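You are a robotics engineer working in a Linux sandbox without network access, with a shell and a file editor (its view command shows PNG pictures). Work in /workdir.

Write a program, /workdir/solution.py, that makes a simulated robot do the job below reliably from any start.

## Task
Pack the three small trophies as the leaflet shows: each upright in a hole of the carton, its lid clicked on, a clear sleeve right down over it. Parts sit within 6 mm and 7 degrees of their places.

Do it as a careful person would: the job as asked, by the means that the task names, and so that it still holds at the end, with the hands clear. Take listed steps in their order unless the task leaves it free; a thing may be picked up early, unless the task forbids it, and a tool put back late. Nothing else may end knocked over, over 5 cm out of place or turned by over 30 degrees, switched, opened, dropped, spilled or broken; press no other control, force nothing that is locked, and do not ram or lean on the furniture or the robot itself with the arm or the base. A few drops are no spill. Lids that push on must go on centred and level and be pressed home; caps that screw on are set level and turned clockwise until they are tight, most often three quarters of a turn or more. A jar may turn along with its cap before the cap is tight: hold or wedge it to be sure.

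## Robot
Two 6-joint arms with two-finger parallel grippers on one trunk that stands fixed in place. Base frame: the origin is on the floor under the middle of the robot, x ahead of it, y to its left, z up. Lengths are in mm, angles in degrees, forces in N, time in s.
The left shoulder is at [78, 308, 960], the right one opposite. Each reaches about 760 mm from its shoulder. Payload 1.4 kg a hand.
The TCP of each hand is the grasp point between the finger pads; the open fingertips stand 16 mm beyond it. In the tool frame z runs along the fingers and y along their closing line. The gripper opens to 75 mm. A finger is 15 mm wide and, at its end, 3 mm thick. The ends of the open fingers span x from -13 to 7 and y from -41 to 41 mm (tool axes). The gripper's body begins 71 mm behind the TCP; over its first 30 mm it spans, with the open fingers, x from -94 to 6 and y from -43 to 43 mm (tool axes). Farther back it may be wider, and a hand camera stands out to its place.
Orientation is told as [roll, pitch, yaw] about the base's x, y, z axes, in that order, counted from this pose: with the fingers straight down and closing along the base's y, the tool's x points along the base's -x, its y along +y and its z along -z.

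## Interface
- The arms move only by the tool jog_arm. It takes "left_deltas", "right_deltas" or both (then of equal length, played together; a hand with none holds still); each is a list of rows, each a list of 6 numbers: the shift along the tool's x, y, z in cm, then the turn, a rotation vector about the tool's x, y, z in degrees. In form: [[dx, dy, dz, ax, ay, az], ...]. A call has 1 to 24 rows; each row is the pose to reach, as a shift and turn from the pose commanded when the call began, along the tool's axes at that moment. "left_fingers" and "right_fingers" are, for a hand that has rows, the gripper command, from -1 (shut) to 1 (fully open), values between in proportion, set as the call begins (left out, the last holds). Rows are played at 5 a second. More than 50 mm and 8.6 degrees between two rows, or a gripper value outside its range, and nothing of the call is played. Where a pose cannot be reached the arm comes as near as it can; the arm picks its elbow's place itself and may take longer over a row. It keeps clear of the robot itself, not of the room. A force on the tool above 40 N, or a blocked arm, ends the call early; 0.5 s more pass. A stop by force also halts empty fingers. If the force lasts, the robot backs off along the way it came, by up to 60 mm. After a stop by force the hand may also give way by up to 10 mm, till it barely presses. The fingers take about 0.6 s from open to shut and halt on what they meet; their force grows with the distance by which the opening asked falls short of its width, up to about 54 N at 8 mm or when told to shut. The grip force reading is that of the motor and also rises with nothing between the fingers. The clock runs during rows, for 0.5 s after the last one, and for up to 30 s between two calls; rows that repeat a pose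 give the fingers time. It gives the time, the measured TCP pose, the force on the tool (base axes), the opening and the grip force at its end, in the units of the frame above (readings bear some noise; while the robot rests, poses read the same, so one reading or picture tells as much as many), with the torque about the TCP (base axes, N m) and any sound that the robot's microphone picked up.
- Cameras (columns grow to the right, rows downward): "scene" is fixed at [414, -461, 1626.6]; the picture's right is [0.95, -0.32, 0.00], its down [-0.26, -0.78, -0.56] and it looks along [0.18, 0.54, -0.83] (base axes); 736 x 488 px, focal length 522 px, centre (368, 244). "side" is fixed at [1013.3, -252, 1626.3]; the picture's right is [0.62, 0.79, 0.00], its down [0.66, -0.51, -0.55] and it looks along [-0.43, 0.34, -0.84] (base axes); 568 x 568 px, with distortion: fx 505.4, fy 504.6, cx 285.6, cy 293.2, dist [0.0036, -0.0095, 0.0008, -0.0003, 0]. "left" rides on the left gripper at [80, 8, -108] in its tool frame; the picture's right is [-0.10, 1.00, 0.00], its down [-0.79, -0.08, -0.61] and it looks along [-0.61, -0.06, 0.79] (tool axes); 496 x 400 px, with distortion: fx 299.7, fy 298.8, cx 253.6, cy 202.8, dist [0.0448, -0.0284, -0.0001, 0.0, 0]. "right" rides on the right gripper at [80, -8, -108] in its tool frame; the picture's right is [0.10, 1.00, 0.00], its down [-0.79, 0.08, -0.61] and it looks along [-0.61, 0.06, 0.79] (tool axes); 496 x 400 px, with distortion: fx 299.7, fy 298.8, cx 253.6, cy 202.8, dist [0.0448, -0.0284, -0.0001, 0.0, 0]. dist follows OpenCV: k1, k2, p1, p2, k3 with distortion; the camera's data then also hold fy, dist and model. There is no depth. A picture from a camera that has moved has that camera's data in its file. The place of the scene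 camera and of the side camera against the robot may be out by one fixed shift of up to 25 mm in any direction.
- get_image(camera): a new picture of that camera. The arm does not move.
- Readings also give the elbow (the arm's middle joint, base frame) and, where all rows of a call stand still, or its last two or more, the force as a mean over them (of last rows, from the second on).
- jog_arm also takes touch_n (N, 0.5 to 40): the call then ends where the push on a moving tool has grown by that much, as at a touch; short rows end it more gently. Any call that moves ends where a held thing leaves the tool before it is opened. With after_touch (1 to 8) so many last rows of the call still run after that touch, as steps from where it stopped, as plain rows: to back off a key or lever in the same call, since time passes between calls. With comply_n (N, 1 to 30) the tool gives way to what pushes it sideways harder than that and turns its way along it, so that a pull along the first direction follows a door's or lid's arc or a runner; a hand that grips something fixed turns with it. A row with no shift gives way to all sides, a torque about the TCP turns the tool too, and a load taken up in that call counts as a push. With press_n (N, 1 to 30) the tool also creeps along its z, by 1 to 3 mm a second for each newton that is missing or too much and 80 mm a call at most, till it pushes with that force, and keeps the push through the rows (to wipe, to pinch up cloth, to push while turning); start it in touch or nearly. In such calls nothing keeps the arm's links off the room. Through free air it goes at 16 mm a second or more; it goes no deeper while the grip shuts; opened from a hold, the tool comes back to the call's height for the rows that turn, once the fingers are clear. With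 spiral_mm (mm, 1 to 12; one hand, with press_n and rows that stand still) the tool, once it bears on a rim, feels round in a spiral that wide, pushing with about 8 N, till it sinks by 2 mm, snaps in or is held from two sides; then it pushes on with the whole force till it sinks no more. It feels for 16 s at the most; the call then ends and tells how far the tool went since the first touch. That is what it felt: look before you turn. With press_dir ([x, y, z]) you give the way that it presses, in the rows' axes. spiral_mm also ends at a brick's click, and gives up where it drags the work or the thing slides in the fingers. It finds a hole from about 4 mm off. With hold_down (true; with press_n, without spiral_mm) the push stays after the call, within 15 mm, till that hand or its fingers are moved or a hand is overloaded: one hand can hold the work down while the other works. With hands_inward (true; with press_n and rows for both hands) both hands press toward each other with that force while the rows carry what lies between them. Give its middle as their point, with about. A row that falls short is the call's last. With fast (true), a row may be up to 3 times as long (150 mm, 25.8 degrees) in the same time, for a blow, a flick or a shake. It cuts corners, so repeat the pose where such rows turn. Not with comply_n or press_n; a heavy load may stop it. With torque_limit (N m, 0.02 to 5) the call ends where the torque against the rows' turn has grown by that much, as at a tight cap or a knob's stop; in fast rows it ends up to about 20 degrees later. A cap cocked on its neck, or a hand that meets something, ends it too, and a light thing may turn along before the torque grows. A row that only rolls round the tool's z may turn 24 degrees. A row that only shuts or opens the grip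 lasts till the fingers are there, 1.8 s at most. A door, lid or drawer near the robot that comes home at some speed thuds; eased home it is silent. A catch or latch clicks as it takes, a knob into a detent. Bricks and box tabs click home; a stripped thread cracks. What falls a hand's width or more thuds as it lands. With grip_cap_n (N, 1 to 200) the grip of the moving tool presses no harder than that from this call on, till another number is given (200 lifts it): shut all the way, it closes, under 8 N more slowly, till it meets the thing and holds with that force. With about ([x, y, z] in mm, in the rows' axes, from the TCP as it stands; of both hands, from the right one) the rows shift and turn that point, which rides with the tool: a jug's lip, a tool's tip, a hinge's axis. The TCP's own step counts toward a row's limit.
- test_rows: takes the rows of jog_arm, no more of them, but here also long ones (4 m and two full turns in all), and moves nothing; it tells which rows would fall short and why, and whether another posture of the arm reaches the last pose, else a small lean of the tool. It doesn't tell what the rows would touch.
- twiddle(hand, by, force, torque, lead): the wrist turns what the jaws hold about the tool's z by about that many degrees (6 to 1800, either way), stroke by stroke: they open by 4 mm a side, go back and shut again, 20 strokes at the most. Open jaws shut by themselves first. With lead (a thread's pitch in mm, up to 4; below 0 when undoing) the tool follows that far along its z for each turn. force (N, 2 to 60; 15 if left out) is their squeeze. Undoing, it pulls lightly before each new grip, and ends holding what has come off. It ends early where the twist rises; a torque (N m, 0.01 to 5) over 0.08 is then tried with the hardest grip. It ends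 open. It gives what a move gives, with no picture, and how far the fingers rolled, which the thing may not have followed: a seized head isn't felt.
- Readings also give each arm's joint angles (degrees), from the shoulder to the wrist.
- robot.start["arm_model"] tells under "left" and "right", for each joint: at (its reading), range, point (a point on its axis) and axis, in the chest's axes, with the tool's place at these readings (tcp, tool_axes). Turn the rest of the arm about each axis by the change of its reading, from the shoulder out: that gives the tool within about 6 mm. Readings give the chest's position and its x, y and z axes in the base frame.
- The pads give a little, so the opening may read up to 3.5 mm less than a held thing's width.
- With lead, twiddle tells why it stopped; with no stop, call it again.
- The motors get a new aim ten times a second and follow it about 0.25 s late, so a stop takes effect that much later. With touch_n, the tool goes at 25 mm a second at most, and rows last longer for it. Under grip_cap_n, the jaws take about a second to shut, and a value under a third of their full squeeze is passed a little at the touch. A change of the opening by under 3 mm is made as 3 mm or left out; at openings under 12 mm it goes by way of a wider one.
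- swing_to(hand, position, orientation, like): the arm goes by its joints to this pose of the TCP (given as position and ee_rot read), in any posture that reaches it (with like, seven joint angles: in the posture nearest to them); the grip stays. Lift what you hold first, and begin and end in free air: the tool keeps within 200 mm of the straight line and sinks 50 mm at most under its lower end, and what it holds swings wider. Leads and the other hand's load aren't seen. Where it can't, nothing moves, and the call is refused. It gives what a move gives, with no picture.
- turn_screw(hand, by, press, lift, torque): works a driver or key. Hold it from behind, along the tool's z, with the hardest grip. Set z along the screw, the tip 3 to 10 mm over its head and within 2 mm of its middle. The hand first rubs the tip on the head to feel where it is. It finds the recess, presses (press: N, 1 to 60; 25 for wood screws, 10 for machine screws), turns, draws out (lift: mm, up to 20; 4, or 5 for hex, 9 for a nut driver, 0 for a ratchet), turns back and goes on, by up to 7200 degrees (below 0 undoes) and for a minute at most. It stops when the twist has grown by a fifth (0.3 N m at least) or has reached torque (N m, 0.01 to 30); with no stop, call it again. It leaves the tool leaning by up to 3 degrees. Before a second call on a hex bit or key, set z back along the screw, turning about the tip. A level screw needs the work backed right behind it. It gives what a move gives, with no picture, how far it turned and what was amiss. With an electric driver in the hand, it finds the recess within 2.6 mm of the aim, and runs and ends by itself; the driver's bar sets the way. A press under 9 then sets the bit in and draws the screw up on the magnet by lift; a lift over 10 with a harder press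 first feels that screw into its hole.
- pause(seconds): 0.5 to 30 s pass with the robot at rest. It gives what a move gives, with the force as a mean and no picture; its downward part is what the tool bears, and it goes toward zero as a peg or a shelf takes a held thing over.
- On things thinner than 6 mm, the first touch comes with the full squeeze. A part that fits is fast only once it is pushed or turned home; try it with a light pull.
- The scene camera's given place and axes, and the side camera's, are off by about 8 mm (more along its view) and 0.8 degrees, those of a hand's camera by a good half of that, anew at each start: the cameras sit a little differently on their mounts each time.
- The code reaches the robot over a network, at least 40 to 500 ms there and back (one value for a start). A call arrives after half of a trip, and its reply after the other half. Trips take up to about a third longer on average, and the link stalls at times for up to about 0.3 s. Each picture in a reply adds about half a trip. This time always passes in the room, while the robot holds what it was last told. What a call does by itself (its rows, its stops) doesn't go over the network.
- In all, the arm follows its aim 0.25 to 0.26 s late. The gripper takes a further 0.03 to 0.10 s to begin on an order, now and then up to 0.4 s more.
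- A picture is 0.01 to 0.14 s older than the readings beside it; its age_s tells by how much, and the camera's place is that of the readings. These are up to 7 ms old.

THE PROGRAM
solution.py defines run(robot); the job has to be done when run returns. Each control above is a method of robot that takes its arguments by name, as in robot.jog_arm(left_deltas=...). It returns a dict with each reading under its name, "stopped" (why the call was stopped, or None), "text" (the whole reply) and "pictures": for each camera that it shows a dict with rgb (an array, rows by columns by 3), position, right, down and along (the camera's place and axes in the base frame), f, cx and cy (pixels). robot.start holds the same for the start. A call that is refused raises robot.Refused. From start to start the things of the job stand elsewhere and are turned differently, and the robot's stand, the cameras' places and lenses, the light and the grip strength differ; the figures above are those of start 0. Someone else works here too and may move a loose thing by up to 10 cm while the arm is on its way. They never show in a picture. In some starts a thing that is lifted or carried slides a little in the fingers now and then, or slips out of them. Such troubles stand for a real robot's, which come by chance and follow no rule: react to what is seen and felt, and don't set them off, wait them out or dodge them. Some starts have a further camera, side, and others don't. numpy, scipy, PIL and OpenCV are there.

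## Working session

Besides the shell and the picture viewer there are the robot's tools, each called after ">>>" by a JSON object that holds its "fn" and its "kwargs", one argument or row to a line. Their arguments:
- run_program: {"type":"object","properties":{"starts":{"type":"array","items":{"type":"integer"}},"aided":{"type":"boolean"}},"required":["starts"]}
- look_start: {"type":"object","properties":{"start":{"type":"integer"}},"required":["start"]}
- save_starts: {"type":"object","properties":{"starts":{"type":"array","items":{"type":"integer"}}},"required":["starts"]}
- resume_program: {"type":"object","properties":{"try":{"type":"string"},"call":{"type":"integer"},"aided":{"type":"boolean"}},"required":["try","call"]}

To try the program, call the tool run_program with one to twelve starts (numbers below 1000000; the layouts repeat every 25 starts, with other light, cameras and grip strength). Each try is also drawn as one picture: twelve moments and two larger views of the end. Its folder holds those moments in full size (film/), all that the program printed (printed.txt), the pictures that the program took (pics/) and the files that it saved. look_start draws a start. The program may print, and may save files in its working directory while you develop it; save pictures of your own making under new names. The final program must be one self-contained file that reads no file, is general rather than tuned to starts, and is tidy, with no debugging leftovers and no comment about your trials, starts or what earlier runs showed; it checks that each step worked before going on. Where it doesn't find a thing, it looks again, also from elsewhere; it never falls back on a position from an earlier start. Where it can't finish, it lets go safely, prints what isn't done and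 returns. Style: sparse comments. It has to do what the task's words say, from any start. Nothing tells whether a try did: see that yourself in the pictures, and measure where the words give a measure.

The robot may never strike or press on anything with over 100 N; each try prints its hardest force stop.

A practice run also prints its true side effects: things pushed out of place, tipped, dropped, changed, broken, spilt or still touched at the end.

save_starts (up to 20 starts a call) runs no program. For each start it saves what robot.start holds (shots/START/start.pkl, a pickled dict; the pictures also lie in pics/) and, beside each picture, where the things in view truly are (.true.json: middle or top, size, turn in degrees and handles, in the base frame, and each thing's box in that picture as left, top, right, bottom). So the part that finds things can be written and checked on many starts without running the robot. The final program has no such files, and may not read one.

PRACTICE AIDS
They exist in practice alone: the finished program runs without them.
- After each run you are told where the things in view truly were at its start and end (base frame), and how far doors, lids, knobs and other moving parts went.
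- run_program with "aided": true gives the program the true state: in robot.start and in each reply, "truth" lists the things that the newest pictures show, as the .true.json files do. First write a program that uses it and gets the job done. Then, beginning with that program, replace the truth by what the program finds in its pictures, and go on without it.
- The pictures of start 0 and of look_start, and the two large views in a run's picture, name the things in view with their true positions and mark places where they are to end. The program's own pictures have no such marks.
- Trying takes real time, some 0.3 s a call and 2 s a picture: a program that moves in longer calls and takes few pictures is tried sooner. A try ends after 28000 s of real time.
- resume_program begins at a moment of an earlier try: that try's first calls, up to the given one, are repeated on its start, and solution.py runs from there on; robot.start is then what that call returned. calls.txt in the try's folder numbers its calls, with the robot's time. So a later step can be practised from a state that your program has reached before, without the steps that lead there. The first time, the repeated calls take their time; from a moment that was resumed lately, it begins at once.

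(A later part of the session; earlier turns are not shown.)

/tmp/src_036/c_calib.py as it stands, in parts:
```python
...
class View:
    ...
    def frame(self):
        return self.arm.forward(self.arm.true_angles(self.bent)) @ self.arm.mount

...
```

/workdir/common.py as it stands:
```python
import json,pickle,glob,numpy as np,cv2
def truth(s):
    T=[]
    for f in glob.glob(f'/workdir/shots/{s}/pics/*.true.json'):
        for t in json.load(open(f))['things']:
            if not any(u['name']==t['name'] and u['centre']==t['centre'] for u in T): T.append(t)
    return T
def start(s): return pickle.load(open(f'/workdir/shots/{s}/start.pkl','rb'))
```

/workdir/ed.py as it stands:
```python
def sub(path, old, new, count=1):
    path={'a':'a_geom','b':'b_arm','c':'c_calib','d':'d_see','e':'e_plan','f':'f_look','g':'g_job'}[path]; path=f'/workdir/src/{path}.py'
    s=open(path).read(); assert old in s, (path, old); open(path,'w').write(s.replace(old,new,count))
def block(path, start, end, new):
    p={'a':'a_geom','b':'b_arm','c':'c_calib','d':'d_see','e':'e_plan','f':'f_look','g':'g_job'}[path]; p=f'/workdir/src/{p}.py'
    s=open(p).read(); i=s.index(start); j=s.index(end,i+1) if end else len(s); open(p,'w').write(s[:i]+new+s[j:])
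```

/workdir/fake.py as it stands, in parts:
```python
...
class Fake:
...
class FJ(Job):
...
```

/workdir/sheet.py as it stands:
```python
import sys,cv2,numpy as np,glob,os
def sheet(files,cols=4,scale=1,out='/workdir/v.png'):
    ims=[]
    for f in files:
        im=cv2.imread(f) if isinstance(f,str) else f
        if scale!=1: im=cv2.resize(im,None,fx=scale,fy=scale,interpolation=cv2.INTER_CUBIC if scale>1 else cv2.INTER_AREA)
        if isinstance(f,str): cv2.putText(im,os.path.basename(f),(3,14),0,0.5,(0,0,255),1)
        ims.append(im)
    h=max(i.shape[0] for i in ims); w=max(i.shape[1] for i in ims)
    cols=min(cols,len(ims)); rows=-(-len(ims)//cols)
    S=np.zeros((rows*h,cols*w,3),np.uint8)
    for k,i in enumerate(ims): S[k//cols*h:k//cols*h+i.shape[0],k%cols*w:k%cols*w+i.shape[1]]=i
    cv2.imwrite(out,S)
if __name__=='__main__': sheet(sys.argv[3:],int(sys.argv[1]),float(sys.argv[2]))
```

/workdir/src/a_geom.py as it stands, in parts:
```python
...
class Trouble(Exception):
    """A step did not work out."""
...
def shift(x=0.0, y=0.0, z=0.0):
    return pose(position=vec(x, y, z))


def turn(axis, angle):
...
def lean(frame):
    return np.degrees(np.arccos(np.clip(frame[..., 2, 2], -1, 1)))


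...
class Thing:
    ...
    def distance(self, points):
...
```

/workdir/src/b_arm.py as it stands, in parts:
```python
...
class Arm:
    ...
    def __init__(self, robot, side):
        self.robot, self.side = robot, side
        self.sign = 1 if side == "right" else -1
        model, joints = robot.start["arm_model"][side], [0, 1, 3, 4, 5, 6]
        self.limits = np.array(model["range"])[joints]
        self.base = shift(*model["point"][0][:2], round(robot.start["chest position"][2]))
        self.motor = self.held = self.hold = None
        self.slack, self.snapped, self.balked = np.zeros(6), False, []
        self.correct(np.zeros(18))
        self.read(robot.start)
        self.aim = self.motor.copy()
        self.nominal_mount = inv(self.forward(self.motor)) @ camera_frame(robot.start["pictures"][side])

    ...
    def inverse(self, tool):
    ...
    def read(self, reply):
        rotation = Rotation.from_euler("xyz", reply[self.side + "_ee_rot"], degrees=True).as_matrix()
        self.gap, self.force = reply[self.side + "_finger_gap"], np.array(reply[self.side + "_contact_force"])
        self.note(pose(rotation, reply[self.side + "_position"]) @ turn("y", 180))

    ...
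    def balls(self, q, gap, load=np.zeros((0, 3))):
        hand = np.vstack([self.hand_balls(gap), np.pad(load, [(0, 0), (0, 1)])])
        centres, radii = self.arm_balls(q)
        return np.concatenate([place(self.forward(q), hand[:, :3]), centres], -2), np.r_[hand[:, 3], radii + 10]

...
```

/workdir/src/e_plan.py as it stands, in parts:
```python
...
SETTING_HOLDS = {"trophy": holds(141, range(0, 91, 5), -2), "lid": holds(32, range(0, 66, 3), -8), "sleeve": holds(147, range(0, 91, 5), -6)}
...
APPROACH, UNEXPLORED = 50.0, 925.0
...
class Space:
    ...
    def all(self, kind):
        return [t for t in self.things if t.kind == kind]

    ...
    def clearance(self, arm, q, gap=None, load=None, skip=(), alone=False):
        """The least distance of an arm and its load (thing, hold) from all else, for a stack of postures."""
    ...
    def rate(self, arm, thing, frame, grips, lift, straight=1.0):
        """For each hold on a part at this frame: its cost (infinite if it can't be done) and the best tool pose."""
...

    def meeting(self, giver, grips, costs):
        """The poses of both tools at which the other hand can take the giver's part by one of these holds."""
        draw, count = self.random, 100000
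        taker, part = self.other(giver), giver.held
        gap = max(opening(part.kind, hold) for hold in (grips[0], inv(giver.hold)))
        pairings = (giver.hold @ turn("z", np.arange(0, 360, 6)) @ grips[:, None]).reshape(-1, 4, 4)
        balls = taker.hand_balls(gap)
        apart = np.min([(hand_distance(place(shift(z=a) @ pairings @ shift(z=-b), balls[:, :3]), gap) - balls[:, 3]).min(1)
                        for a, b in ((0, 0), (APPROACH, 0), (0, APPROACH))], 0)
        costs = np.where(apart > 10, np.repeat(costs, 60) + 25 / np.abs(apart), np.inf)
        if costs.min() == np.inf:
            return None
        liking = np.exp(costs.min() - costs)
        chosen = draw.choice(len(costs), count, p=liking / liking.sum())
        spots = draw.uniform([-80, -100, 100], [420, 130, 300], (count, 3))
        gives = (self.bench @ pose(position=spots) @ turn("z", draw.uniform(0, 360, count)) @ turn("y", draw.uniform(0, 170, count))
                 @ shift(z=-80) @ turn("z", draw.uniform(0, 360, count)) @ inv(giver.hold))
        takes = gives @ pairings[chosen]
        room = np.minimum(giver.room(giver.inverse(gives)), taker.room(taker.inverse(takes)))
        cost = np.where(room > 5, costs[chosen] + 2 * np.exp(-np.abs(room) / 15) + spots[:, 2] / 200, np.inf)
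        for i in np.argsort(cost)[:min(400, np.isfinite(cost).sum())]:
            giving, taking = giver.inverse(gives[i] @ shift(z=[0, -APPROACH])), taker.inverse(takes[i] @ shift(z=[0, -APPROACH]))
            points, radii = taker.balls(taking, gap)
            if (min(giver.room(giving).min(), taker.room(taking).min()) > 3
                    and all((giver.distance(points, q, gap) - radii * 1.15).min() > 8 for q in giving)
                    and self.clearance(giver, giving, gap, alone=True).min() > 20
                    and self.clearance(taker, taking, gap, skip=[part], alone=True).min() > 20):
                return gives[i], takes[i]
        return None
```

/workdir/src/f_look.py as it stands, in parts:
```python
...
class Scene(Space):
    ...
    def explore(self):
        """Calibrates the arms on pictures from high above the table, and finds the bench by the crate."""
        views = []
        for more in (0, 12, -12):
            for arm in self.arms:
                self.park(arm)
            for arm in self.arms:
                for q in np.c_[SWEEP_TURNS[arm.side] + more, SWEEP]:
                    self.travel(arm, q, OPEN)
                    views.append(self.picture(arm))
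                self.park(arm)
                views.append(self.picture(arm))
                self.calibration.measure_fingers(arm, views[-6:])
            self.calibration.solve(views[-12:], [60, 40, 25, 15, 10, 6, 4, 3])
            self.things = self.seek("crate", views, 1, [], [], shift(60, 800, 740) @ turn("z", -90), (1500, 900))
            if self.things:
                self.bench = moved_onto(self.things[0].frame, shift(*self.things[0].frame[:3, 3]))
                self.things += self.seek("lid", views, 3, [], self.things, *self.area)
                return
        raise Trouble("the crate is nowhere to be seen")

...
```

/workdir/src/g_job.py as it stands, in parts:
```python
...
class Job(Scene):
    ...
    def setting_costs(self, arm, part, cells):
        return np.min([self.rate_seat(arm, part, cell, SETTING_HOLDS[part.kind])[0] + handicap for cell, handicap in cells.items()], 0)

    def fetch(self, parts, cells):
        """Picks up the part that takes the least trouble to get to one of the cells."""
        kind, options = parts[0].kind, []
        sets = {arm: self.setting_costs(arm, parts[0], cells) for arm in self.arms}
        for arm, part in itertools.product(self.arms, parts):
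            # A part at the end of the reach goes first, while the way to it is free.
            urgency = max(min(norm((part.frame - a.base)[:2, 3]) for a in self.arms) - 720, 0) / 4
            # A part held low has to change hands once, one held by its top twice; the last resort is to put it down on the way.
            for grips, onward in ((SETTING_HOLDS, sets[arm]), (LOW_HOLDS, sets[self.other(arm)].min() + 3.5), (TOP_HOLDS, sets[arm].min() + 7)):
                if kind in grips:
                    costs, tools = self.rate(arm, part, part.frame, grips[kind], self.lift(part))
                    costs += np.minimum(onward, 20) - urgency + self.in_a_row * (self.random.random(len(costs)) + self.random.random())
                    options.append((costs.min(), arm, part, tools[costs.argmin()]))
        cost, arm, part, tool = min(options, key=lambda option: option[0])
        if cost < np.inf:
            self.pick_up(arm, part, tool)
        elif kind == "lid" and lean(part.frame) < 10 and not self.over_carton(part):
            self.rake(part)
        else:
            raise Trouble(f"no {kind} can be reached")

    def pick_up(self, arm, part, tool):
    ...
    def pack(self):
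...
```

```bash
cd /workdir; cat src/d_see.py; cat fake.py
```

```text
# ---------------------------------------------------------------- finding things

# What is seen of the turned parts: lower height, its radius, upper height, its radius, colour.
SURFACES = {
    "trophy": [(0, 8, 3, 8, GOLD), (3, 6.5, 22, 6.5, GOLD), (22, 8, 26, 8, GOLD), (26, 8, 60, 17, None), (60, 17, 108, 20, None), (108, 18, 149, 21.2, GREEN)],
    "lid": [(0, 18, 4, 18, None), (4, 24, 8.5, 24, GOLD), (8.5, 19.5, 11.5, 19.5, GOLD), (11.5, 14.5, 14.5, 14.5, GOLD),
            (14.5, 9, 17.5, 9, GOLD), (17.5, 4, 21, 4, None), (21, 7, 33.5, 7, GOLD), (33.5, 6.5, 37.5, 2, GOLD)],
    "sleeve": [(0, 34.6, 160, 34.6, CLEAR)],
}
SQUARE = np.array([(1, 0, 0), (0, 1, 0), (-1, 0, 0), (0, -1, 0)], float)


def radial(angles):
    return vec(np.cos(np.radians(angles)), np.sin(np.radians(angles)), 0)


def edge(points, tangents, outward, colour):
    return np.hstack([*np.broadcast_arrays(points, tangents, outward), np.full((len(points), 1), colour)])


def ring(centre, radius, colour):
    out = radial(np.linspace(0, 360, int(8 + 1.3 * radius), endpoint=False))
    return edge(centre + radius * out, np.cross(UP, out), out, colour)


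def side_of(centre, half, out, colour, spacing, inset, side=1):
    way = np.cross(UP, out)
    reach = np.abs(way) @ half - inset
    return edge(centre + half * out + way * np.linspace(-reach, reach, int(2 * reach / spacing))[:, None], way, side * out, colour)


def outline(kind, eye):
    """The edges of a thing that show from an eye: points, their normals square to the line of sight, colours."""
    edges = []
    if kind == "crate":
        edges = [side_of(52 * UP, vec(142, 107, 0), out, BLUE, 10, 30) for out in SQUARE]
    elif kind == "carton":
        for out in SQUARE:
            half = vec(123, 42, 0)
            edges.append(side_of(UP * CARTON_TOP * (out @ (eye - half * out) < 0), half, out, BROWN, 12, 5))
            for cell in CELLS:
                behind = out @ (eye - cell) > CELL_HALF
                edges.append(side_of(cell + UP * (CARTON_TOP if behind else CELL_FLOOR), vec(CELL_HALF, CELL_HALF, 0), out, BROWN, 9, 8, -1))
        edges += [ring(cell + HOLE_MOUTH * UP, HOLE_RADIUS, BROWN) for cell in CELLS]
    else:
        for z0, r0, z1, r1, colour in (s for s in SURFACES[kind] if s[4] is not None):
            slope = (r1 - r0) / (z1 - z0)
            spread = np.degrees(np.arccos(np.clip((r0 + slope * (eye[2] - z0)) / norm(eye[:2]), -1, 1)))
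            heights = np.linspace(0, z1 - z0, 2 + int(2 * (z1 - z0 - 2) ** 0.5))[1:-1, None]
            for out in radial(heading(eye) + np.array([-spread, spread])):
                edges.append(edge(r0 * out + z0 * UP + heights * (UP + slope * out), UP + slope * out, out, colour))
            edges += [ring(z0 * UP, r0, colour), ring(z1 * UP, r1, colour)]
    points, tangents, outward, colours = np.split(np.vstack(edges), [3, 6, 9], 1)
    sight, colours = unit(points - eye), colours[:, 0].astype(int)
    normals = unit(np.cross(tangents, sight))
    normals *= np.sign((normals * outward).sum(1, keepdims=True))
    if kind == "crate":
        points, shown = points + 8 * normals, normals[:, 2] > -0.3
    elif kind == "carton":
        top = points + sight * ((CARTON_TOP - points[:, 2]) / np.minimum(sight[:, 2], -1e-3))[:, None]
        top[:, 0] -= CELL_PITCH * np.round(points[:, 0] / CELL_PITCH)
        shown = (np.abs(points[:, :2]) > [122, 41]).any(1) | (np.abs(top[:, :2]).max(1) < CELL_HALF + 0.1)
    else:
        profile = np.array([s[:4] for s in SURFACES[kind]], float).reshape(-1, 2)
        rays = (points + 0.3 * normals)[:, None] + sight[:, None] * np.arange(-60, 61, 1.5)[:, None]
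        inside = norm(rays[..., :2], axis=-1) < np.interp(rays[..., 2], *profile.T, -1, -1)
        near_rim = (points[:, 2] == profile[-1, 0]) & (eye[2] > profile[-1, 0] + 15) & (kind != "lid") & inside.any(1)
        colours[near_rim] = EDGE
        shown = ~inside.any(1) | near_rim
    return points[shown], normals[shown], colours[shown]


def edge_candidates(view, points, normals, colours, reach):
    """The best few edges across each outline point: their offsets along its normal, and how well they suit it."""
    smooth = view.layers()[0]
    offsets = np.arange(-reach, reach + 0.01, 0.2 if reach < 6 else 0.4)
    lines = view.project(points[:, None] + normals[:, None] * offsets[:, None])
    across = unit(lines[:, -1] - lines[:, 0])[:, None]
    sideways = across[..., ::-1] * [1, -1]
    inner, outer = (sum(sample(smooth, lines + s * across + t * sideways) for t in (-1.5, 0, 1.5)) / 3 for s in (-0.75, 0.75))
    step = ndimage.gaussian_filter1d(norm(outer - inner, axis=-1), 1.2)
    suits = np.full(step.shape, 0.7)
    for colour in set(colours) - {EDGE}:
        own, layer = colours == colour, view.colour(colour) - view.colour(BLUE) * (colour == GOLD) / 2
        depths = (-2, -5) if colour == GREEN else (-2.2,)
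        within = np.max([sample(layer, lines[own] + d * across[own]) for d in depths], 0)
        suits[own] = np.clip((0.6 if colour == CLEAR else 0.2) + 1.5 * (within - sample(layer, lines[own] + 2.2 * across[own])), 0.05, 1)
    merit = suits * step ** 2 / (step ** 2 + (5 + 0.02 * (inner + outer).mean(-1)) ** 2) * sample(view.layers()[2], lines)
    merit[:, 1:-1] *= (step[:, 1:-1] > step[:, :-2]) & (step[:, 1:-1] >= step[:, 2:])
    best = 1 + np.argsort(-merit[:, 1:-1], 1)[:, :4]
    return offsets[best], np.take_along_axis(merit, best, 1)


def hidden(eye, points, things, arm, q, gap):
    """Which points lie behind one of the things or an arm."""
    rays = points[..., None, :] + (eye - points)[..., None, :] * np.linspace(0.12, 0.97, 26)[:, None] ** 2
    blocked = arm.distance(rays, q, gap) < 4
    for thing in things:
        near = norm(rays - thing.middle, axis=-1) < (85 if thing.kind in SHAPES else 200)
        if near.any():
            blocked[near] |= thing.distance(rays[near]) < 0.5
    return blocked.any(-1)


def in_sight(thing, view, others):
    """The part of a thing's outline that a view shows, in the base frame."""
    eye = view.frame[:3, 3]
    points, normals, colours = outline(thing.kind, place(inv(thing.frame), eye)[0])
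    points, normals = place(thing.frame, points), normals @ thing.frame[:3, :3].T
    shown = sample(view.layers()[2], view.project(points)) > 0.99
    if shown.any():
        shown[shown] = ~hidden(eye, points[shown], [t for t in others if t is not thing and {t.kind, thing.kind} != {"sleeve"}], *view.other)
    return points[shown], normals[shown], colours[shown]


def roam(thing, views, prior, others):
    """Draws frames round the expected one and closes in on those that have the thing's colours just within its outline."""
    expected, pivot, spread = prior
    tests = []
    for view in views:
        points, normals, colours = in_sight(thing, view, others)
        for colour in set(colours) - {EDGE}:
            own = colours == colour
            spots = np.vstack([points[own] + depth * normals[own] for depth in (-5, -1.5, 1.5, 5)])
            tests.append((view, view.colour(colour) * view.layers()[2], spots, np.repeat([1, 1, -1, -1], own.sum())))
    if not tests:
        return
    draw, mean, scatter = np.random.default_rng(0), np.zeros(6), np.diag(np.square(spread))
    for count in (500, 300, 200, 150, 100):
        steps = draw.multivariate_normal(mean, scatter, count)
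        moves = pivot @ from_step(steps) @ inv(pivot)
        score = sum(sample(layer, view.pixels(place(inv(view.frame) @ moves, spots))) @ signs for view, layer, spots, signs in tests)
        best = steps[np.argsort(((steps / spread) ** 2).sum(1) - score)[:15]]
        mean, scatter = best[:4].mean(0), np.cov(best.T) + np.diag(np.square(spread)) / 400
    thing.frame = pivot @ from_step(mean) @ inv(pivot) @ expected


def fit(things, views, priors, others, reach, starts=1):
    """Moves things till their outlines lie on edges of the pictures, rates each match and returns a score for the whole.

    A prior is the expected frame, a pivot frame and the spread of the shift and turn about that pivot.
    Every view but the first may be off by a small shift of its own, and in each an outline may look a little wider.
    """
    swells = [0.6] * len(things)
    doubts = [0.01] + [np.hypot(views[0].doubt, view.doubt) for view in views[1:]]
    spread = np.concatenate([p[2] for p in priors] + [[doubt] * 3 + swells for doubt in doubts])
    state, rows = np.zeros(len(spread)), []
    for k, (thing, (expected, pivot, _)) in enumerate(zip(things, priors)):
        state[6 * k:6 * k + 6] = to_step(inv(pivot) @ thing.frame @ inv(expected) @ pivot)
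        centre = (thing.frame @ inv(expected) @ pivot)[:3, 3]
        thing.match = thing.seen = 0
        for j, view in enumerate(views):
            points, normals, colours = in_sight(thing, view, others)
            if len(points) > 5:
                slopes = np.zeros((len(points), len(spread)))
                slopes[:, 6 * k:6 * k + 6] = np.hstack([normals @ pivot[:3, :3], np.radians(np.cross(points - centre, normals)) @ pivot[:3, :3]])
                own = slopes[:, 6 * len(things) + (3 + len(things)) * j:]
                own[:, :3], own[:, 3 + k] = normals, 1
                noise = np.hypot(0.4, norm(points - view.frame[:3, 3], axis=1) / 400)
                rows.append((slopes, noise, np.full(len(points), k), *edge_candidates(view, points, normals, colours, reach)))
    if not rows:
        return -np.inf
    slopes, noise, owner, offsets, merits = (np.concatenate(column) for column in zip(*rows))
    guesses = np.random.default_rng(0).normal(size=(starts, len(spread))) * spread
    guesses *= np.minimum(1, np.linspace(0, 0.7 * reach, starts) / np.sqrt(np.mean((guesses @ slopes.T) ** 2, 1)))[:, None]
    stray, share = 0.15, 0.3
    for blur in reach * np.array([0.2, 0.2, 0.14, 0.1, 0.07, 0.05, 0.03, 0, 0, 0]):
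        variance = noise ** 2 + blur ** 2
        likely = merits * np.exp(-(offsets - (guesses @ slopes.T)[..., None]) ** 2 / (2 * variance[:, None]))
        weights = share * likely / ((stray + likely.sum(-1)) * variance)[..., None]
        system = slopes.T * weights.sum(-1)[:, None] @ slopes + np.diag(spread ** -2)
        guesses = np.linalg.solve(system, ((weights * offsets).sum(-1) @ slopes - state / spread ** 2)[..., None])[..., 0]
    scores = share * np.log1p(likely.max(-1) / stray).sum(1) - (((state + guesses) / spread) ** 2).sum(1) / 2
    best = scores.argmax()
    for k, (thing, (expected, pivot, _)) in enumerate(zip(things, priors)):
        thing.frame = pivot @ from_step((state + guesses[best])[6 * k:6 * k + 6]) @ inv(pivot) @ expected
        normals, hits = slopes[owner == k, 6 * k:6 * k + 3], likely[best, owner == k].max(-1)
        # The match is that of the direction in which the outline fits worst.
        met = normals.T * hits @ normals + 8 * np.eye(3) * hits.sum() / (len(hits) + 20)
        thing.seen, thing.match = len(hits), linalg.eigvalsh(met, normals.T @ normals + 8 * np.eye(3))[0]
    return scores[best]


def probes(kind):
    """Groups of points at which a colour speaks for a thing (positive weight) or against it."""
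    round_ = radial(np.arange(0, 360, 12))
    across = (round_ @ [1, -1j, 0]) ** 2
    if kind == "crate":
        rim = np.vstack([side_of(52 * UP, vec(138, 103, 0), out, BLUE, 30, 20)[:, :3] for out in SQUARE])
        return [(rim, BLUE, 1), (rim * [1.2, 1.26, 1], BLUE, -1)]
    if kind == "carton":
        walls = np.vstack([vec(*grid(np.linspace(-110, 110, 8), [-40.5, 40.5]), 30), vec(*grid(np.linspace(-121.5, 121.5, 4), [-25, 0, 25]), 30)])
        return [(walls, BROWN, 1), ((CELLS[:, None] + 24 * round_[::5] + 30 * UP).reshape(-1, 3), BROWN, -1)]
    if kind == "trophy":
        heights, widths = np.array([2, 12, 24, 38, 52, 66, 80, 100]), np.array([4, 3, 4, 8, 13, 16, 18, 17])
        return [(vec(0, *grid([-12, 0, 12], [110, 128, 145])), GREEN, 0.7), (vec(0, [-30, -30, -10, 10, 30, 30], [120, 145, 160, 160, 145, 120]), GREEN, -0.4),
                *[(vec(0, s * widths, heights), BROWN, 0.3) for s in (-1, 0, 1)], *[(vec(0, s * (widths + 17), heights), BROWN, -0.3) for s in (-1, 1)]]
    if kind == "lid":
        return [(14 * round_[::2] + 10 * UP, GOLD, 0.7), (36 * round_[::2] + 10 * UP, GOLD, -0.7), (23 * round_ + 5 * UP, EDGE, across)]
    return [(33.5 * round_ + z * UP, EDGE, across) for z in (1, 55, 105, SLEEVE_HEIGHT - 2)]


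def search(kind, views, stances, others, count, corner, extent):
    """The likeliest frames of a thing within an area, given the heights and turns that it may rest in."""
    cell = 3.0
    size = tuple(int(e / cell) for e in extent)
    height, width = views[0].rgb.shape[:2]
    pixels, weights = vec(np.arange(4, width, 8), np.arange(4, height, 8)[:, None]), {}
    for view in views:
        steepness = np.maximum(-view.rays(pixels)[..., 2], 0)
        ground = view.on_plane(pixels[steepness > 0.4], corner[2, 3] + 25)
        steepness[steepness > 0.4] *= ~hidden(view.frame[:3, 3], ground, others, *view.other)
        weights[view] = view.layers()[2] * cv2.resize(np.float32(ramp(steepness, 0.3, 1) ** 2), (width, height))

    @functools.cache
    def layer(view, colour):
        values = view.edges() if colour == EDGE else view.colour(colour)
        return cv2.blur(np.float32(vec(values.real, values.imag, 1)), (3, 3)) * weights[view][..., None]

    @functools.cache
    def plan(colour, level):
        total, floor = 0, corner @ shift(z=level)
        for view in views:
            warp = view.lens @ (inv(view.frame) @ floor)[:3, [0, 1, 3]] * [cell, cell, 1]
            above = view.frame[2, 3] > floor[2, 3] + 30
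            total += cv2.warpPerspective(layer(view, colour), warp, size, flags=cv2.INTER_LINEAR | cv2.WARP_INVERSE_MAP) * above
        return (total[..., 0] + 1j * total[..., 1]) / (total[..., 2] + (0.5 if colour == EDGE else 0.1))

    sectors = 12 if kind == "trophy" else 1
    best, which = np.zeros((sectors, *size[::-1]), np.float32), np.zeros((sectors, *size[::-1]), int)
    for i, stance in enumerate(stances):
        score, sector = 0, i * sectors // len(stances)
        for points, colour, weight in probes(kind):
            turned = np.exp(-2j * np.radians(heading((corner @ stance)[:3, 0]))) if colour == EDGE else 1
            shares = np.full(len(points), turned * weight / len(points), np.complex64)
            for (x, y, z), share in zip(np.round(place(stance, points) / [cell, cell, 5]).astype(int), shares):
                score += np.roll((share * plan(colour, 5 * z)).real, (-y, -x), (0, 1))
        which[sector, score > best[sector]] = i
        best[sector] = np.maximum(best[sector], score)
    peaks = np.argwhere((best == ndimage.maximum_filter(best, (3, 13, 13), mode="wrap")) & (best > 0.1))
    return [corner @ shift(cell * x, cell * y) @ stances[which[k, y, x]] for k, y, x in sorted(peaks, key=lambda p: -best[tuple(p)])[:count]]


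def resting(thing, slide, rise=1.5):
    """The prior of a thing that may have slid about on what it rests on."""
    tilt = 2.0 if thing.kind == "trophy" or lean(thing.frame) > 20 else 0.5
    return thing.frame, shift(*thing.middle if lean(thing.frame) > 20 else thing.frame[:3, 3]), [slide, slide, rise, tilt, tilt, slide / 2]


def gripped(arm, slack=0.6):
    """The prior of a held thing, which may have slid and swung but stays midway between the pads."""
    centre = along(arm.hold, along(inv(arm.hold), 6)[2])
    return arm.tool @ shift(y=-centre[1]) @ arm.hold, arm.tool @ shift(z=6), [4, slack, 4, 1.5, 6, 1.5]


def locate(thing, views, prior, others, reach=8):
    """Fits a thing as if it had hardly moved and from where its colours lead, and keeps the better."""
    results, (expected, pivot, spread) = [], prior
    for favour, assumed in ((4, (expected, pivot, 0.3 * np.array(spread))), (0, prior)):
        thing.frame = expected
        if not favour:
            roam(thing, views, prior, others)
        fit([thing], views, [assumed], others, reach, 20)
        results.append((fit([thing], views, [assumed], others, 4) + favour, thing.frame, thing.match, thing.seen))
    _, thing.frame, thing.match, thing.seen = max(results, key=lambda result: result[0])


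# offline planning test on saved starts: kinematic robot, truth instead of pictures
exec(open('ld.py').read())
import common, traceback
class Fake:
    class Refused(Exception): pass
    def __init__(s,n):
        s.start=dict(common.start(n)); s.start['truth']=common.truth(n); s.last=s.start; s.st=dict(s.start); s.t=0
    def jog_arm(s,**k):
        for a in s.job.arms:
            if a.side+'_deltas' in k:
                R=np.array(k[a.side+'_deltas'])*[10,10,10,1,1,1]; F=from_step(np.vstack([np.zeros(6),R])); d=to_step(inv(F[:-1])@F[1:])
                if norm(d[:,:3],axis=1).max()>50 or norm(d[:,3:],axis=1).max()>8.6: raise s.Refused('row too long')
                T=a.forward(a.aim)@F[-1]@turn('y',180); s.t+=len(R)*.2+.8
                s.st[a.side+'_position']=T[:3,3]; s.st[a.side+'_ee_rot']=Rotation.from_matrix(T[:3,:3]).as_euler('xyz',degrees=True)
                if a.side+'_fingers' in k:
                    g=(k[a.side+'_fingers']+1)*37.5
                    if g==0:
                        p=along(a.tool,5); t=min([t for t in s.job.things if t.kind in SHAPES],key=lambda t:t.distance(p[None])[0]); g=2*np.interp(place(inv(t.frame),p)[0,2],*np.reshape(SHAPES[t.kind],(-1,2)).T)
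                    s.st[a.side+'_finger_gap']=g
        return dict(s.st,text='',stopped=None,heard='snap')
class FJ(Job):
    def picture(s,arm):
        T=arm.forward(arm.motor)@arm.nominal_mount; p=dict(s.robot.start['pictures'][arm.side],right=T[:3,0],down=T[:3,1],along=T[:3,2],position=T[:3,3])
        s.last_view[arm]=View(p,arm,s.other(arm)); return s.last_view[arm]
    def explore(s):
        for a in s.arms: a.correct(np.r_[s.random.normal(0,[1.3,.7,.7,2,2,2]),np.zeros(12)]); a.read(s.robot.start); a.aim=a.motor.copy()
        for a in s.arms: s.park(a)
        for a in s.arms:
            for q in np.c_[SWEEP_TURNS[a.side],SWEEP]: s.travel(a,q,OPEN)
            s.park(a); s.picture(a)
        s.rb=s.robot; s.d=np.zeros(3); sync(s); s.bench=s.crate.frame; s.out=[str([len(s.all(k)) for k in PARTS]).replace('[3, 3, 3]','')]
    def survey(s,widely=False):
        for a in s.arms:
            if not a.held: s.park(a)
        s.tray_top=12
    def track(s,*a): return 0
    def grasp(s,arm,part,tool):
        h=inv(part.frame)@tool; s.out.append(f'{part.kind[0]}{arm.side[0].upper()}{"^" if at_top(part.kind,h) else "_"}{(180-lean(h))*np.sign(-h[2,0]):.0f}'); super().grasp(arm,part,tool)
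    def set_in(s,arm,cell,tool):
        c=s.clearance(arm,arm.inverse(tool)[None],opening(arm.held.kind,inv(arm.hold)),(None,None),[arm.held],True)[0]; s.out[-1]+=f'>{cell}'+(f'(c{c:.0f})' if c<4 else ''); super().set_in(arm,cell,tool)
        w=s.other(arm); d=norm((w.tool@w.mount-tool)[:3,3])
        if d>330: s.out[-1]+=f'(w{d:.0f})'
    def viewpoint(s,*a,**k):
        q=super().viewpoint(*a,**k)
        if q is None: s.out.append('NOVIEW')
        return q
    def route(s,arm,goal,gap=None,margin=22.):
        try: return super().route(arm,goal,gap,margin)
        except NoWay:
            if margin<10: s.out.append(f'[{arm.q.round()}->{goal.round()} {s.clearance(arm,np.array([arm.q,goal]),gap)} {s.clearance(arm,np.array([arm.q,goal]),gap,alone=True)}]')
            raise
    def put_down(s,arm,**k): s.out.append('PUT'); super().put_down(arm,**k); s.out[-1]+=str([round(lean(t.frame)) for t in s.all('trophy')])
MOST_TROUBLES=1; Arm.FRICTION_LAG=Arm.LAG_UNDER_LOAD=np.zeros(6)
if __name__=='__main__':
  for n in eval(sys.argv[1]):
    if len({t['name'] for t in common.truth(n)}&set(KIND))<5: continue
    rb=Fake(n); J=rb.job=FJ(rb); J.random=np.random.default_rng(n); t0=time.time(); J.out=[]; print=lambda *a:J.out.append('!'+a[0][14:])
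    try: J.pack()
    except Trouble as e: J.out.append('FAIL '+str(e))
    except Exception: traceback.print_exc()
    sys.stdout.write(f'{n} {" ".join(J.out)} {rb.t:.0f}s {time.time()-t0:.0f}\n'); sys.stdout.flush()
```

```bash
cd /workdir; while [ ! -f /tmp/bash_jobs.1000/ca6055f63aaf/rc ]; do sleep 5; done; cat /tmp/bash_jobs.1000/ca6055f63aaf/stdout; diff /tmp/src_036/b_arm.py src/b_arm.py
```

```text
22 tL^-55>0(w411) tL_95 tR^40>2 tL_95 tR^50>1 lR^51>2 lR^51>1 sR^80 PUT[0, 0, 0] lR^54>0 sR^65>2 sR^70>0 sR^80>1(c3) 582s 24
34 tL^-70>0(w480) tL_85 tR^90>2 tL^110 tR_-115 PUT !no room to put the trophy down. tL^35>1 lL^36>1 lL^39>0 lL^45>2 sL^50>2 sL^50>0 sL^60>1(c3) 574s 30
64 tL^-60>0(w497) tL_85 tR^75>2 tL_85 tR^75>1 lL^45>1 lL^51>2 lL^54>0 sL^55>0 sL^70>2 !no sleeve can be reached. !no sleeve can be reached. FAIL too much went wrong 507s 28
total 91 doubles 16
136c136
<         balls = [(x, s * (gap / 2 + y), z, 1) for z, thick, back in zip(FINGER_Z, FINGER_THICK, FINGER_BACK)
---
>         balls = [(x, s * (gap / 2 + y), z, 1) for z, thick, back in zip(FINGER_Z, FINGER_THICK, np.minimum(25 - FINGER_Z, 90))
```

```bash
cd /workdir; cat > t64.py <<'EOF'
__name__='x'
exec(open('fake.py').read())
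import builtins
n=int(sys.argv[1])
rb=Fake(n); J=rb.job=FJ(rb); J.random=np.random.default_rng(n); J.out=[]
try: J.pack()
except Trouble as e: pass
print=builtins.print
print(J.out)
np.set_printoptions(precision=1,suppress=True,linewidth=200)
for t in J.things: print(t.kind,t.cell,t.frame[:3,3], [round(norm((t.frame-a.base)[:2,3])) for a in J.arms])
for part in [t for t in J.all('sleeve') if t.cell is None]:
  for arm in J.arms:
    grips=SETTING_HOLDS['sleeve']; tools = part.frame @ turn("z", np.arange(0, 360, 4)) @ grips[:, None]
    q = arm.inverse(np.array([tools, shift(z=40) @ tools, tools @ shift(z=-APPROACH)]))
    room, roll = arm.room(q).min(0), np.abs(tools[..., 2, 1])
    able=(room>0)&(roll<.45); print(arm.side,able.sum(),np.where(roll<.45,room,-99).max(), arm.skew)
    i=np.unravel_index(np.where(roll<.45,room,-99).argmax(),room.shape); print(q[(slice(None),)+i])
    if able.any():
        clear = J.clearance(arm, q[:, able], 75, (None, None), [part], alone=True); print(clear.max(1), (clear.T/[1,2,2]).min(1).max())
EOF
OMP_NUM_THREADS=1 python3 t64.py 64; diff /tmp/src_036/e_plan.py src/e_plan.py
```

```text
Trying again: no sleeve can be reached.
Trying again: no sleeve can be reached.
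['', 'tL^-60>0(w497)', 'tL_85', 'tR^75>2', 'tL_85', 'tR^75>1', 'lL^45>1', 'lL^51>2', 'lL^54>0', 'sL^55>0', 'sL^70>2']
carton None [503. 278. 744.] [444, 728]
trophy 2 [554.  215.1 747. ] [501, 714]
sleeve 0 [452.  340.9 769.2] [394, 751]
trophy 0 [452.  340.9 747. ] [394, 751]
sleeve 2 [554.  215.1 769.2] [501, 714]
trophy 1 [503. 278. 747.] [444, 728]
sleeve None [806. 150. 748.] [761, 871]
lid 1 [503. 278. 892.] [444, 728]
lid 2 [554.  215.1 892. ] [501, 714]
lid 0 [452.  340.9 892. ] [394, 751]
crate None [327. 515. 744.] [343, 858]
left 27 19.7024779110395 [ 0.6  0.6 -2.   1.3  2.9  3.1]
[[ 10.9  76.3  46.7 -33.   87.9   0. ]
 [ 10.9  71.7  46.8 -28.5  87.9   0. ]
 [ 10.7  63.   74.6 -47.7  87.7   0. ]]
[-2.8 42.8  5.9] -2.7928787731656257
right 0 -13.23921488820876 [ 0.5 -1.2  0.9 -1.2  0.8 -1.5]
[[  42.8   90.4   13.8   63.7  169.8 -102.3]
 [  42.8   87.6   13.8   66.5  169.8 -102.3]
 [  46.2   89.7   13.8   83.1  169.9  -83.3]]
49,50c49,51
<         out = np.minimum.reduce([z, outside(points[..., 0] - 135, points[..., 2] - 905), outside(points[..., 0] - 176, points[..., 2] - 848),
<                                  outside(points[..., 0] - 110, np.abs(points[..., 1]) - 130),
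---
>         ahead, aside, height = points[..., 0], np.abs(points[..., 1]), points[..., 2]
>         out = np.minimum.reduce([z, outside(ahead - 135, aside - 375, height - 905), outside(ahead - 176, aside - 450, height - 848),
>                                  outside(ahead - 110, aside - 130),
```

```bash
cd /workdir; cat >> t64.py <<'EOF'
        qq=q[0][able]; pts,rad=arm.balls(qq,75); d=J.distance(pts,[part])-rad
        k=d.min(1).argmax(); j=d[k].argmin(); print(qq[k],j,len(rad),pts[k,j],rad[j],d[k,j],[ (t.kind,t.cell,round(float(t.distance(pts[k,j][None])[0]-rad[j]))) for t in J.things], 180-lean(tools[able][k]))
        print(np.unique(np.round(180-lean(tools[able]))))
import common
for t in common.truth(n): print(t['name'], t.get('middle') or t.get('top'))
EOF
OMP_NUM_THREADS=1 python3 t64.py 64 | tail -22
```

```text
left 27 19.7024779110395 [ 0.6  0.6 -2.   1.3  2.9  3.1]
[[ 10.9  76.3  46.7 -33.   87.9   0. ]
 [ 10.9  71.7  46.8 -28.5  87.9   0. ]
 [ 10.7  63.   74.6 -47.7  87.7   0. ]]
[-2.8 42.8  5.9] -2.7928787731656257
[  8.8  78.4  32.6 -10.7  78.   -2.2] 80 84 [582.7 219.2 981.4] 55.0 -2.7928787731656257 [('carton', None, 147), ('trophy', 2, 31), ('sleeve', 0, 96), ('trophy', 0, 124), ('sleeve', 2, -3), ('trophy', 1, 60), ('sleeve', None, 156), ('lid', 1, 51), ('lid', 2, 2), ('lid', 0, 120), ('crate', None, 244)] 80.0
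[80. 85. 90.]
right 0 -13.23921488820876 [ 0.5 -1.2  0.9 -1.2  0.8 -1.5]
[[  42.8   90.4   13.8   63.7  169.8 -102.3]
 [  42.8   87.6   13.8   66.5  169.8 -102.3]
 [  46.2   89.7   13.8   83.1  169.9  -83.3]]
three-cell carton None
small trophy None
clear sleeve None
small trophy None
clear sleeve None
small trophy None
clear sleeve None
small lid None
small lid None
small lid None
small crate None
```

```bash
cd /workdir; PYTHONPATH=. python3 - <<'EOF'
from ed import *
sub('g','urgency = max(min(norm((part.frame - a.base)[:2, 3]) for a in self.arms) - 720, 0) / 4','urgency = (max(min(norm((part.frame - a.base)[:2, 3]) for a in self.arms) - 715, 0) / 9) ** 2')
EOF
head -30 ld.py; OMP_NUM_THREADS=1 python3 fake.py "[64]"
```

```text
import pickle,time,types,glob,sys
for f in sorted(glob.glob('/workdir/src/[a-z]_*.py')): exec(compile(open(f).read(),f,'exec'))
np.set_printoptions(suppress=True,precision=2,linewidth=220)
from sheet import sheet
def loadlog(run): return pickle.load(open(glob.glob(f'/workdir/runs/{run}*/log.pkl')[0],'rb'))
def track(run,side):
    log=loadlog(run); a=Arm(types.SimpleNamespace(start=log[0]),side); T=a.forward(a.aim)
    for i,r in enumerate(log[1:],1):
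        n,k=r['call']
        if 'clock' not in r: continue
        a.read(r)
        if side+'_deltas' in k: T=T@from_step(np.array(k[side+'_deltas'][-1])*[10,10,10,1,1,1])
        elif n!='pause': continue
        ax,at=a.axes(a.motor); p=a.forward(a.motor)[:3,3]
        tau=(ax*(np.cross((p-at)/1000,r[side+'_contact_force'])+r[side+'_wrist_torque'])).sum(1)
        yield i,r,a.inverse(T),a.motor,tau
exec(open('/workdir/aid.py').read())
def views(run,first=None,cal=True):
    log=loadlog(run); s=int(glob.glob(f'/workdir/runs/{run}*')[0].split('start')[1]); rb=types.SimpleNamespace(start=log[0],last=log[0]); W,L,R=setup(rb,s); V=[]
    for i,r in enumerate(log):
        if 'clock' in r:
            for a in W.arms: a.read(r)
        if 'tag' in r:
            c=list(r['pictures'])[0]; k=c=='right'; v=View(r['pictures'][c],W.arms[k],W.arms[1-k]); v.i=i; v.truth=r.get('truth'); V.append(v)
    return W,V
def overlay(v,things,others=(),z=2,crop=None):
    im=cv2.resize((255*(v.rgb[...,::-1]/255.)**.75).astype(np.uint8),None,fx=z,fy=z,interpolation=cv2.INTER_CUBIC); U=[]
    for t in things:
        eye=v.frame[:3,3]; p,n,c=outline(t.kind,place(inv(t.frame),eye)[0]); p=place(t.frame,p); u=v.project(p)
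        ok=(sample(v.layers()[2],u)>.99)&~hidden(eye,p,[o for o in others if o is not t],*v.other)
64  tL^-60>0(w497) tL_85 tR^75>2 tL_85 tR^75>1 lL^45>1 lL^51>2 lL^54>0 sL^55>0 sL^70>2 !no sleeve can be reached. !no sleeve can be reached. FAIL too much went wrong 507s 26
```

```bash
cd /workdir; cat > t64.py <<'EOF'
__name__='x'
exec(open('fake.py').read())
n=int(sys.argv[1])
class K(FJ):
    def fetch(J,parts,cells):
        if parts[0].kind=='sleeve':
          print('cells',cells)
          for arm in J.arms: print(arm.side,J.setting_costs(arm,parts[0],cells)[18:])
          for part in parts:
            print(part.frame[:3,3],[round(norm((part.frame-a.base)[:2,3])) for a in J.arms])
            for arm in J.arms: print('   ',arm.side,J.rate(arm,part,part.frame,SETTING_HOLDS['sleeve'],40)[0][18:])
        super().fetch(parts,cells)
rb=Fake(n); J=rb.job=K(rb); J.random=np.random.default_rng(n); J.out=[]
np.set_printoptions(precision=1,suppress=True,linewidth=200)
try: J.pack()
except Trouble as e: pass
print(J.out)
EOF
OMP_NUM_THREADS=1 python3 t64.py 64 | tail -52
```

```text
cells {0: np.float64(0.8473317242613523), 1: np.float64(1.1402270647174166), 2: np.float64(3.1824911754906453)}
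left [inf inf inf inf inf 4.1 2.3 1.9 1.8 1.7 1.7 1.8 2.  2.3 2.5 2.7 2.9 3.1 5.6]
right [inf inf inf inf inf inf inf inf inf inf inf inf inf inf inf inf 5.5 3.8 2.8]
[643.  28. 748.] [643, 669]
    left [inf inf inf inf inf inf inf inf inf inf 0.9 0.8 0.7 0.7 0.7 0.7 0.8 0.9 1.2]
    right [inf inf inf inf inf inf inf inf inf inf inf 0.8 0.5 0.5 0.4 0.4 0.5 0.6 1. ]
[724.  89. 748.] [697, 770]
    left [inf inf inf inf inf inf inf inf inf inf inf inf 3.  3.1 2.6 1.8 2.3 inf inf]
    right [inf inf inf inf inf inf inf inf inf inf inf inf inf inf inf inf inf inf inf]
[806. 150. 748.] [761, 871]
    left [inf inf inf inf inf inf inf inf inf inf inf inf inf inf inf inf inf inf inf]
    right [inf inf inf inf inf inf inf inf inf inf inf inf inf inf inf inf inf inf inf]
cells {1: np.float64(1.1078856470314), 2: np.float64(2.7018008026380786)}
left [inf inf inf inf inf inf 4.1 2.9 2.9 2.8 2.8 3.  3.5 3.9 4.  4.2 4.3 4.6 5.4]
right [inf inf inf inf inf inf inf inf inf inf inf inf inf inf inf inf 5.  3.8 3.6]
[724.  89. 748.] [697, 770]
    left [inf inf inf inf inf inf inf inf inf inf inf inf 1.5 0.9 0.8 0.8 0.8 0.9 1.1]
    right [inf inf inf inf inf inf inf inf inf inf inf inf inf inf inf inf inf 2.3 1.3]
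[806. 150. 748.] [761, 871]
    left [inf inf inf inf inf inf inf inf inf inf inf inf inf inf inf inf inf inf inf]
    right [inf inf inf inf inf inf inf inf inf inf inf inf inf inf inf inf inf inf inf]
cells {1: 0}
left [inf inf inf inf inf inf 3.  1.8 1.8 1.7 1.7 1.9 2.4 3.3 3.6 4.  4.6 5.2 6.2]
right [inf inf inf inf inf inf inf inf inf inf inf inf inf inf inf inf inf inf inf]
[806. 150. 748.] [761, 871]
    left [inf inf inf inf inf inf inf inf inf inf inf inf inf inf inf inf inf inf inf]
    right [inf inf inf inf inf inf inf inf inf inf inf inf inf inf inf inf inf inf inf]
Trying again: no sleeve can be reached.
cells {1: 0}
left [inf inf inf inf inf inf 3.  1.8 1.8 1.7 1.7 1.9 2.4 3.3 3.6 4.  4.6 5.2 6.2]
right [inf inf inf inf inf inf inf inf inf inf inf inf inf inf inf inf inf inf inf]
[806. 150. 748.] [761, 871]
    left [inf inf inf inf inf inf inf inf inf inf inf inf inf inf inf inf inf inf inf]
    right [inf inf inf inf inf inf inf inf inf inf inf inf inf inf inf inf inf inf inf]
Trying again: no sleeve can be reached.
['', 'tL^-60>0(w497)', 'tL_85', 'tR^75>2', 'tL_85', 'tR^75>1', 'lL^45>1', 'lL^51>2', 'lL^54>0', 'sL^55>0', 'sL^70>2']
```

```bash
cd /workdir; ls -d runs/*start64; PYTHONPATH=. python3 - <<'EOF'
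from ed import *
sub('b','np.r_[hand[:, 3], radii + 10]','np.r_[hand[:, 3], radii + self.padding]')
sub('b','self.slack, self.snapped, self.balked = np.zeros(6), False, []','self.slack, self.snapped, self.balked, self.padding = np.zeros(6), False, [], 10.0')
sub('g','''        else:
            raise Trouble(f"no {kind} can be reached")''','''        else:
            for arm in self.arms:
                arm.padding /= 3
            raise Trouble(f"no {kind} can be reached")''')
EOF
sed -i 's/^MOST_TROUBLES=1;/MOST_TROUBLES=2;/' fake.py; OMP_NUM_THREADS=1 python3 t64.py 64 | tail -22
```

```text
runs/018_start64
left [inf inf inf inf inf inf 4.1 2.9 2.9 2.8 2.8 3.  3.5 3.9 4.  4.2 4.3 4.6 5.4]
right [inf inf inf inf inf inf inf inf inf inf inf inf inf inf inf inf 5.  3.8 3.6]
[724.  89. 748.] [697, 770]
    left [inf inf inf inf inf inf inf inf inf inf inf inf 1.5 0.9 0.8 0.8 0.8 0.9 1.1]
    right [inf inf inf inf inf inf inf inf inf inf inf inf inf inf inf inf inf 2.3 1.3]
[806. 150. 748.] [761, 871]
    left [inf inf inf inf inf inf inf inf inf inf inf inf inf inf inf inf inf inf inf]
    right [inf inf inf inf inf inf inf inf inf inf inf inf inf inf inf inf inf inf inf]
cells {1: 0}
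left [inf inf inf inf inf inf 3.  1.8 1.8 1.7 1.7 1.9 2.4 3.3 3.6 4.  4.6 5.2 6.2]
right [inf inf inf inf inf inf inf inf inf inf inf inf inf inf inf inf inf inf inf]
[806. 150. 748.] [761, 871]
    left [inf inf inf inf inf inf inf inf inf inf inf inf inf inf inf inf inf inf inf]
    right [inf inf inf inf inf inf inf inf inf inf inf inf inf inf inf inf inf inf inf]
Trying again: no sleeve can be reached.
cells {1: 0}
left [inf inf inf inf inf inf 3.  1.8 1.8 1.7 1.7 1.9 2.4 3.3 3.6 4.  4.6 5.2 6.2]
right [inf inf inf inf inf inf inf inf inf inf inf inf inf inf inf inf inf 5.3 4.1]
[806. 150. 748.] [761, 871]
    left [inf inf inf inf inf inf inf inf inf inf inf inf inf inf inf inf  4. inf inf]
    right [inf inf inf inf inf inf inf inf inf inf inf inf inf inf inf inf inf inf inf]
['', 'tL^-60>0(w497)', 'tL_85', 'tR^75>2', 'tL_85', 'tR^75>1', 'lL^45>1', 'lL^51>2', 'lL^54>0', 'sL^55>0', 'sL^70>2', 'sL^80>1(c3)']
```

```bash
cd /workdir; cat > t34.py <<'EOF'
__name__='x'
exec(open('fake.py').read())
import inspect
src=open('src/e_plan.py').read(); src=src[src.index('    def meeting'):]
import textwrap
src=textwrap.dedent(src).replace('    if costs.min() == np.inf:','    print("apart",apart.reshape(-1,60).max(1).round(),"\\ncosts",costs.reshape(-1,60).min(1))\n    if costs.min() == np.inf:').replace('    for i in np.argsort(cost)','    print("finite",np.isfinite(cost).sum()); W=[]\n    for i in np.argsort(cost)').replace('        if (min(giver.room','        W.append([min(giver.room(giving).min(), taker.room(taking).min()), min((giver.distance(points, q, gap) - radii * 1.15).min() for q in giving), self.clearance(giver, giving, gap, alone=True).min(),self.clearance(taker, taking, gap, skip=[part], alone=True).min()])\n        if (min(giver.room').replace('            return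 gives[i], takes[i]\n    return None','            print("found after",len(W),W[-1]); return gives[i], takes[i]\n    print(np.array(W)[:30]); print((np.array(W)>[3,8,20,20]).mean(0))')
exec(src); FJ.meeting=meeting
n=int(sys.argv[1])
rb=Fake(n); J=rb.job=FJ(rb); J.random=np.random.default_rng(n); J.out=[]
np.set_printoptions(precision=1,suppress=True,linewidth=200)
try: J.pack()
except Trouble as e: pass
print(J.out)
EOF
OMP_NUM_THREADS=1 python3 t34.py 34 | tail -52
```

```text
apart [53. 54. 54. 55. 55. 55. 55. 54. 54. 54. 54. 54. 55. 55. 56. 57. 58. 59. 60. 61. 62. 64. 64. 61. 54. 54. 54. 54. 54. 54. 55. 55. 55. 55. 54. 54. 54.] 
costs [inf inf inf inf inf inf inf inf inf inf inf inf inf inf inf inf inf inf inf inf inf inf inf inf inf inf inf inf inf inf 6.8 4.9 4.6 4.6 3.9 3.2 3. ]
finite 142
found after 6 [np.float64(16.80189257691479), np.float64(30.209484612175913), np.float64(91.51614311751997), np.float64(50.97483445858781)]
apart [58. 58. 58. 58. 58. 58. 59. 59. 60. 61. 60. 60. 59. 59. 59. 30. 40. 49. 58. 60. 60. 60. 60. 59. 59. 59. 58. 58. 58. 58.] 
costs [2.1 2.  1.9 1.7 1.6 1.4 1.2 1.2 1.4 1.6 1.7 1.9 2.1 2.3 2.4 2.9 2.5 2.2 1.9 1.7 1.6 1.4 1.2 1.2 1.4 1.6 1.7 1.8 2.  2.1]
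finite 249
found after 20 [np.float64(19.829467741869422), np.float64(58.34955219989316), np.float64(32.311550523890105), np.float64(33.726672864193446)]
apart [ 65.  72.  79.  85.  90.  94.  97. 100. 104. 107. 108. 109. 109. 110. 109. 110. 109. 109. 109. 109. 109. 110. 110. 110. 110. 110. 110. 110. 111. 111. 112. 112. 113. 109. 111. 112. 104.] 
costs [inf inf inf inf inf inf inf inf inf inf inf 4.5 2.2 1.9 1.6 1.5 1.4 1.3 1.3 1.4 1.2 1.  1.  1.  1.  1.  1.  1.1 1.2 1.3 1.6 2.  2.2 2.7 3.3 4.3 inf]
finite 18
[[  5.5 108.5  -6.9  51.7]
 [  8.9  87.9 -21.2 -17. ]
 [  7.4 103.9   0.6 -56.2]
 [  5.9 103.7 -17.6 -31.1]
 [  5.9 102.  -23.5  25.5]
 [  3.7 107.1   3.7   6.7]
 [  5.2 105.    8.1  17.9]
 [ -3.1 109.3  30.6  63.3]
 [ 10.6  86.9  -3.4   4.3]
 [  4.8  80.2 -77.9  54.7]
 [  1.7  56.8 -21.1 -19. ]
 [ -2.1 113.   -2.8  18.9]
 [ 14.8  87.7 -13.6   8.4]
 [ -4.   94.9 -49.6 112.7]
 [ -0.8 104.7 -19.1 -39.1]
 [ 11.3  83.5 -58.9 -15.3]
 [  7.4  71.1 -40.7 128.8]
 [ -7.   93.3  -4.8  59. ]]
[0.7 1.  0.1 0.4]
Trying again: no room to put the trophy down.
apart [ 65.  72.  79.  85.  90.  94.  97. 100. 104. 107. 108. 109. 109. 110. 109. 110. 109. 109. 109. 109. 109. 110. 110. 110. 110. 110. 110. 110. 111. 111. 112. 112. 113. 109. 111. 112. 104.] 
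costs [inf inf inf inf inf inf inf inf inf inf inf 4.5 2.2 1.9 1.6 1.5 1.4 1.3 1.3 1.4 1.2 1.  1.  1.  1.  1.  1.  1.1 1.2 1.3 1.6 2.  2.2 2.7 3.3 4.3 inf]
finite 17
found after 3 [np.float64(11.027956804214345), np.float64(103.7199433832689), np.float64(22.921721611691964), np.float64(42.84552515589065)]
['', 'tL^-70>0(w480)', 'tL_85', 'tR^90>2', 'tL^110', 'tR_-115', 'PUT', 'tL^35>1', 'lL^36>1', 'lL^39>0', 'lL^45>2', 'sL^50>2', 'sL^50>0', 'sL^60>1(c3)']
```

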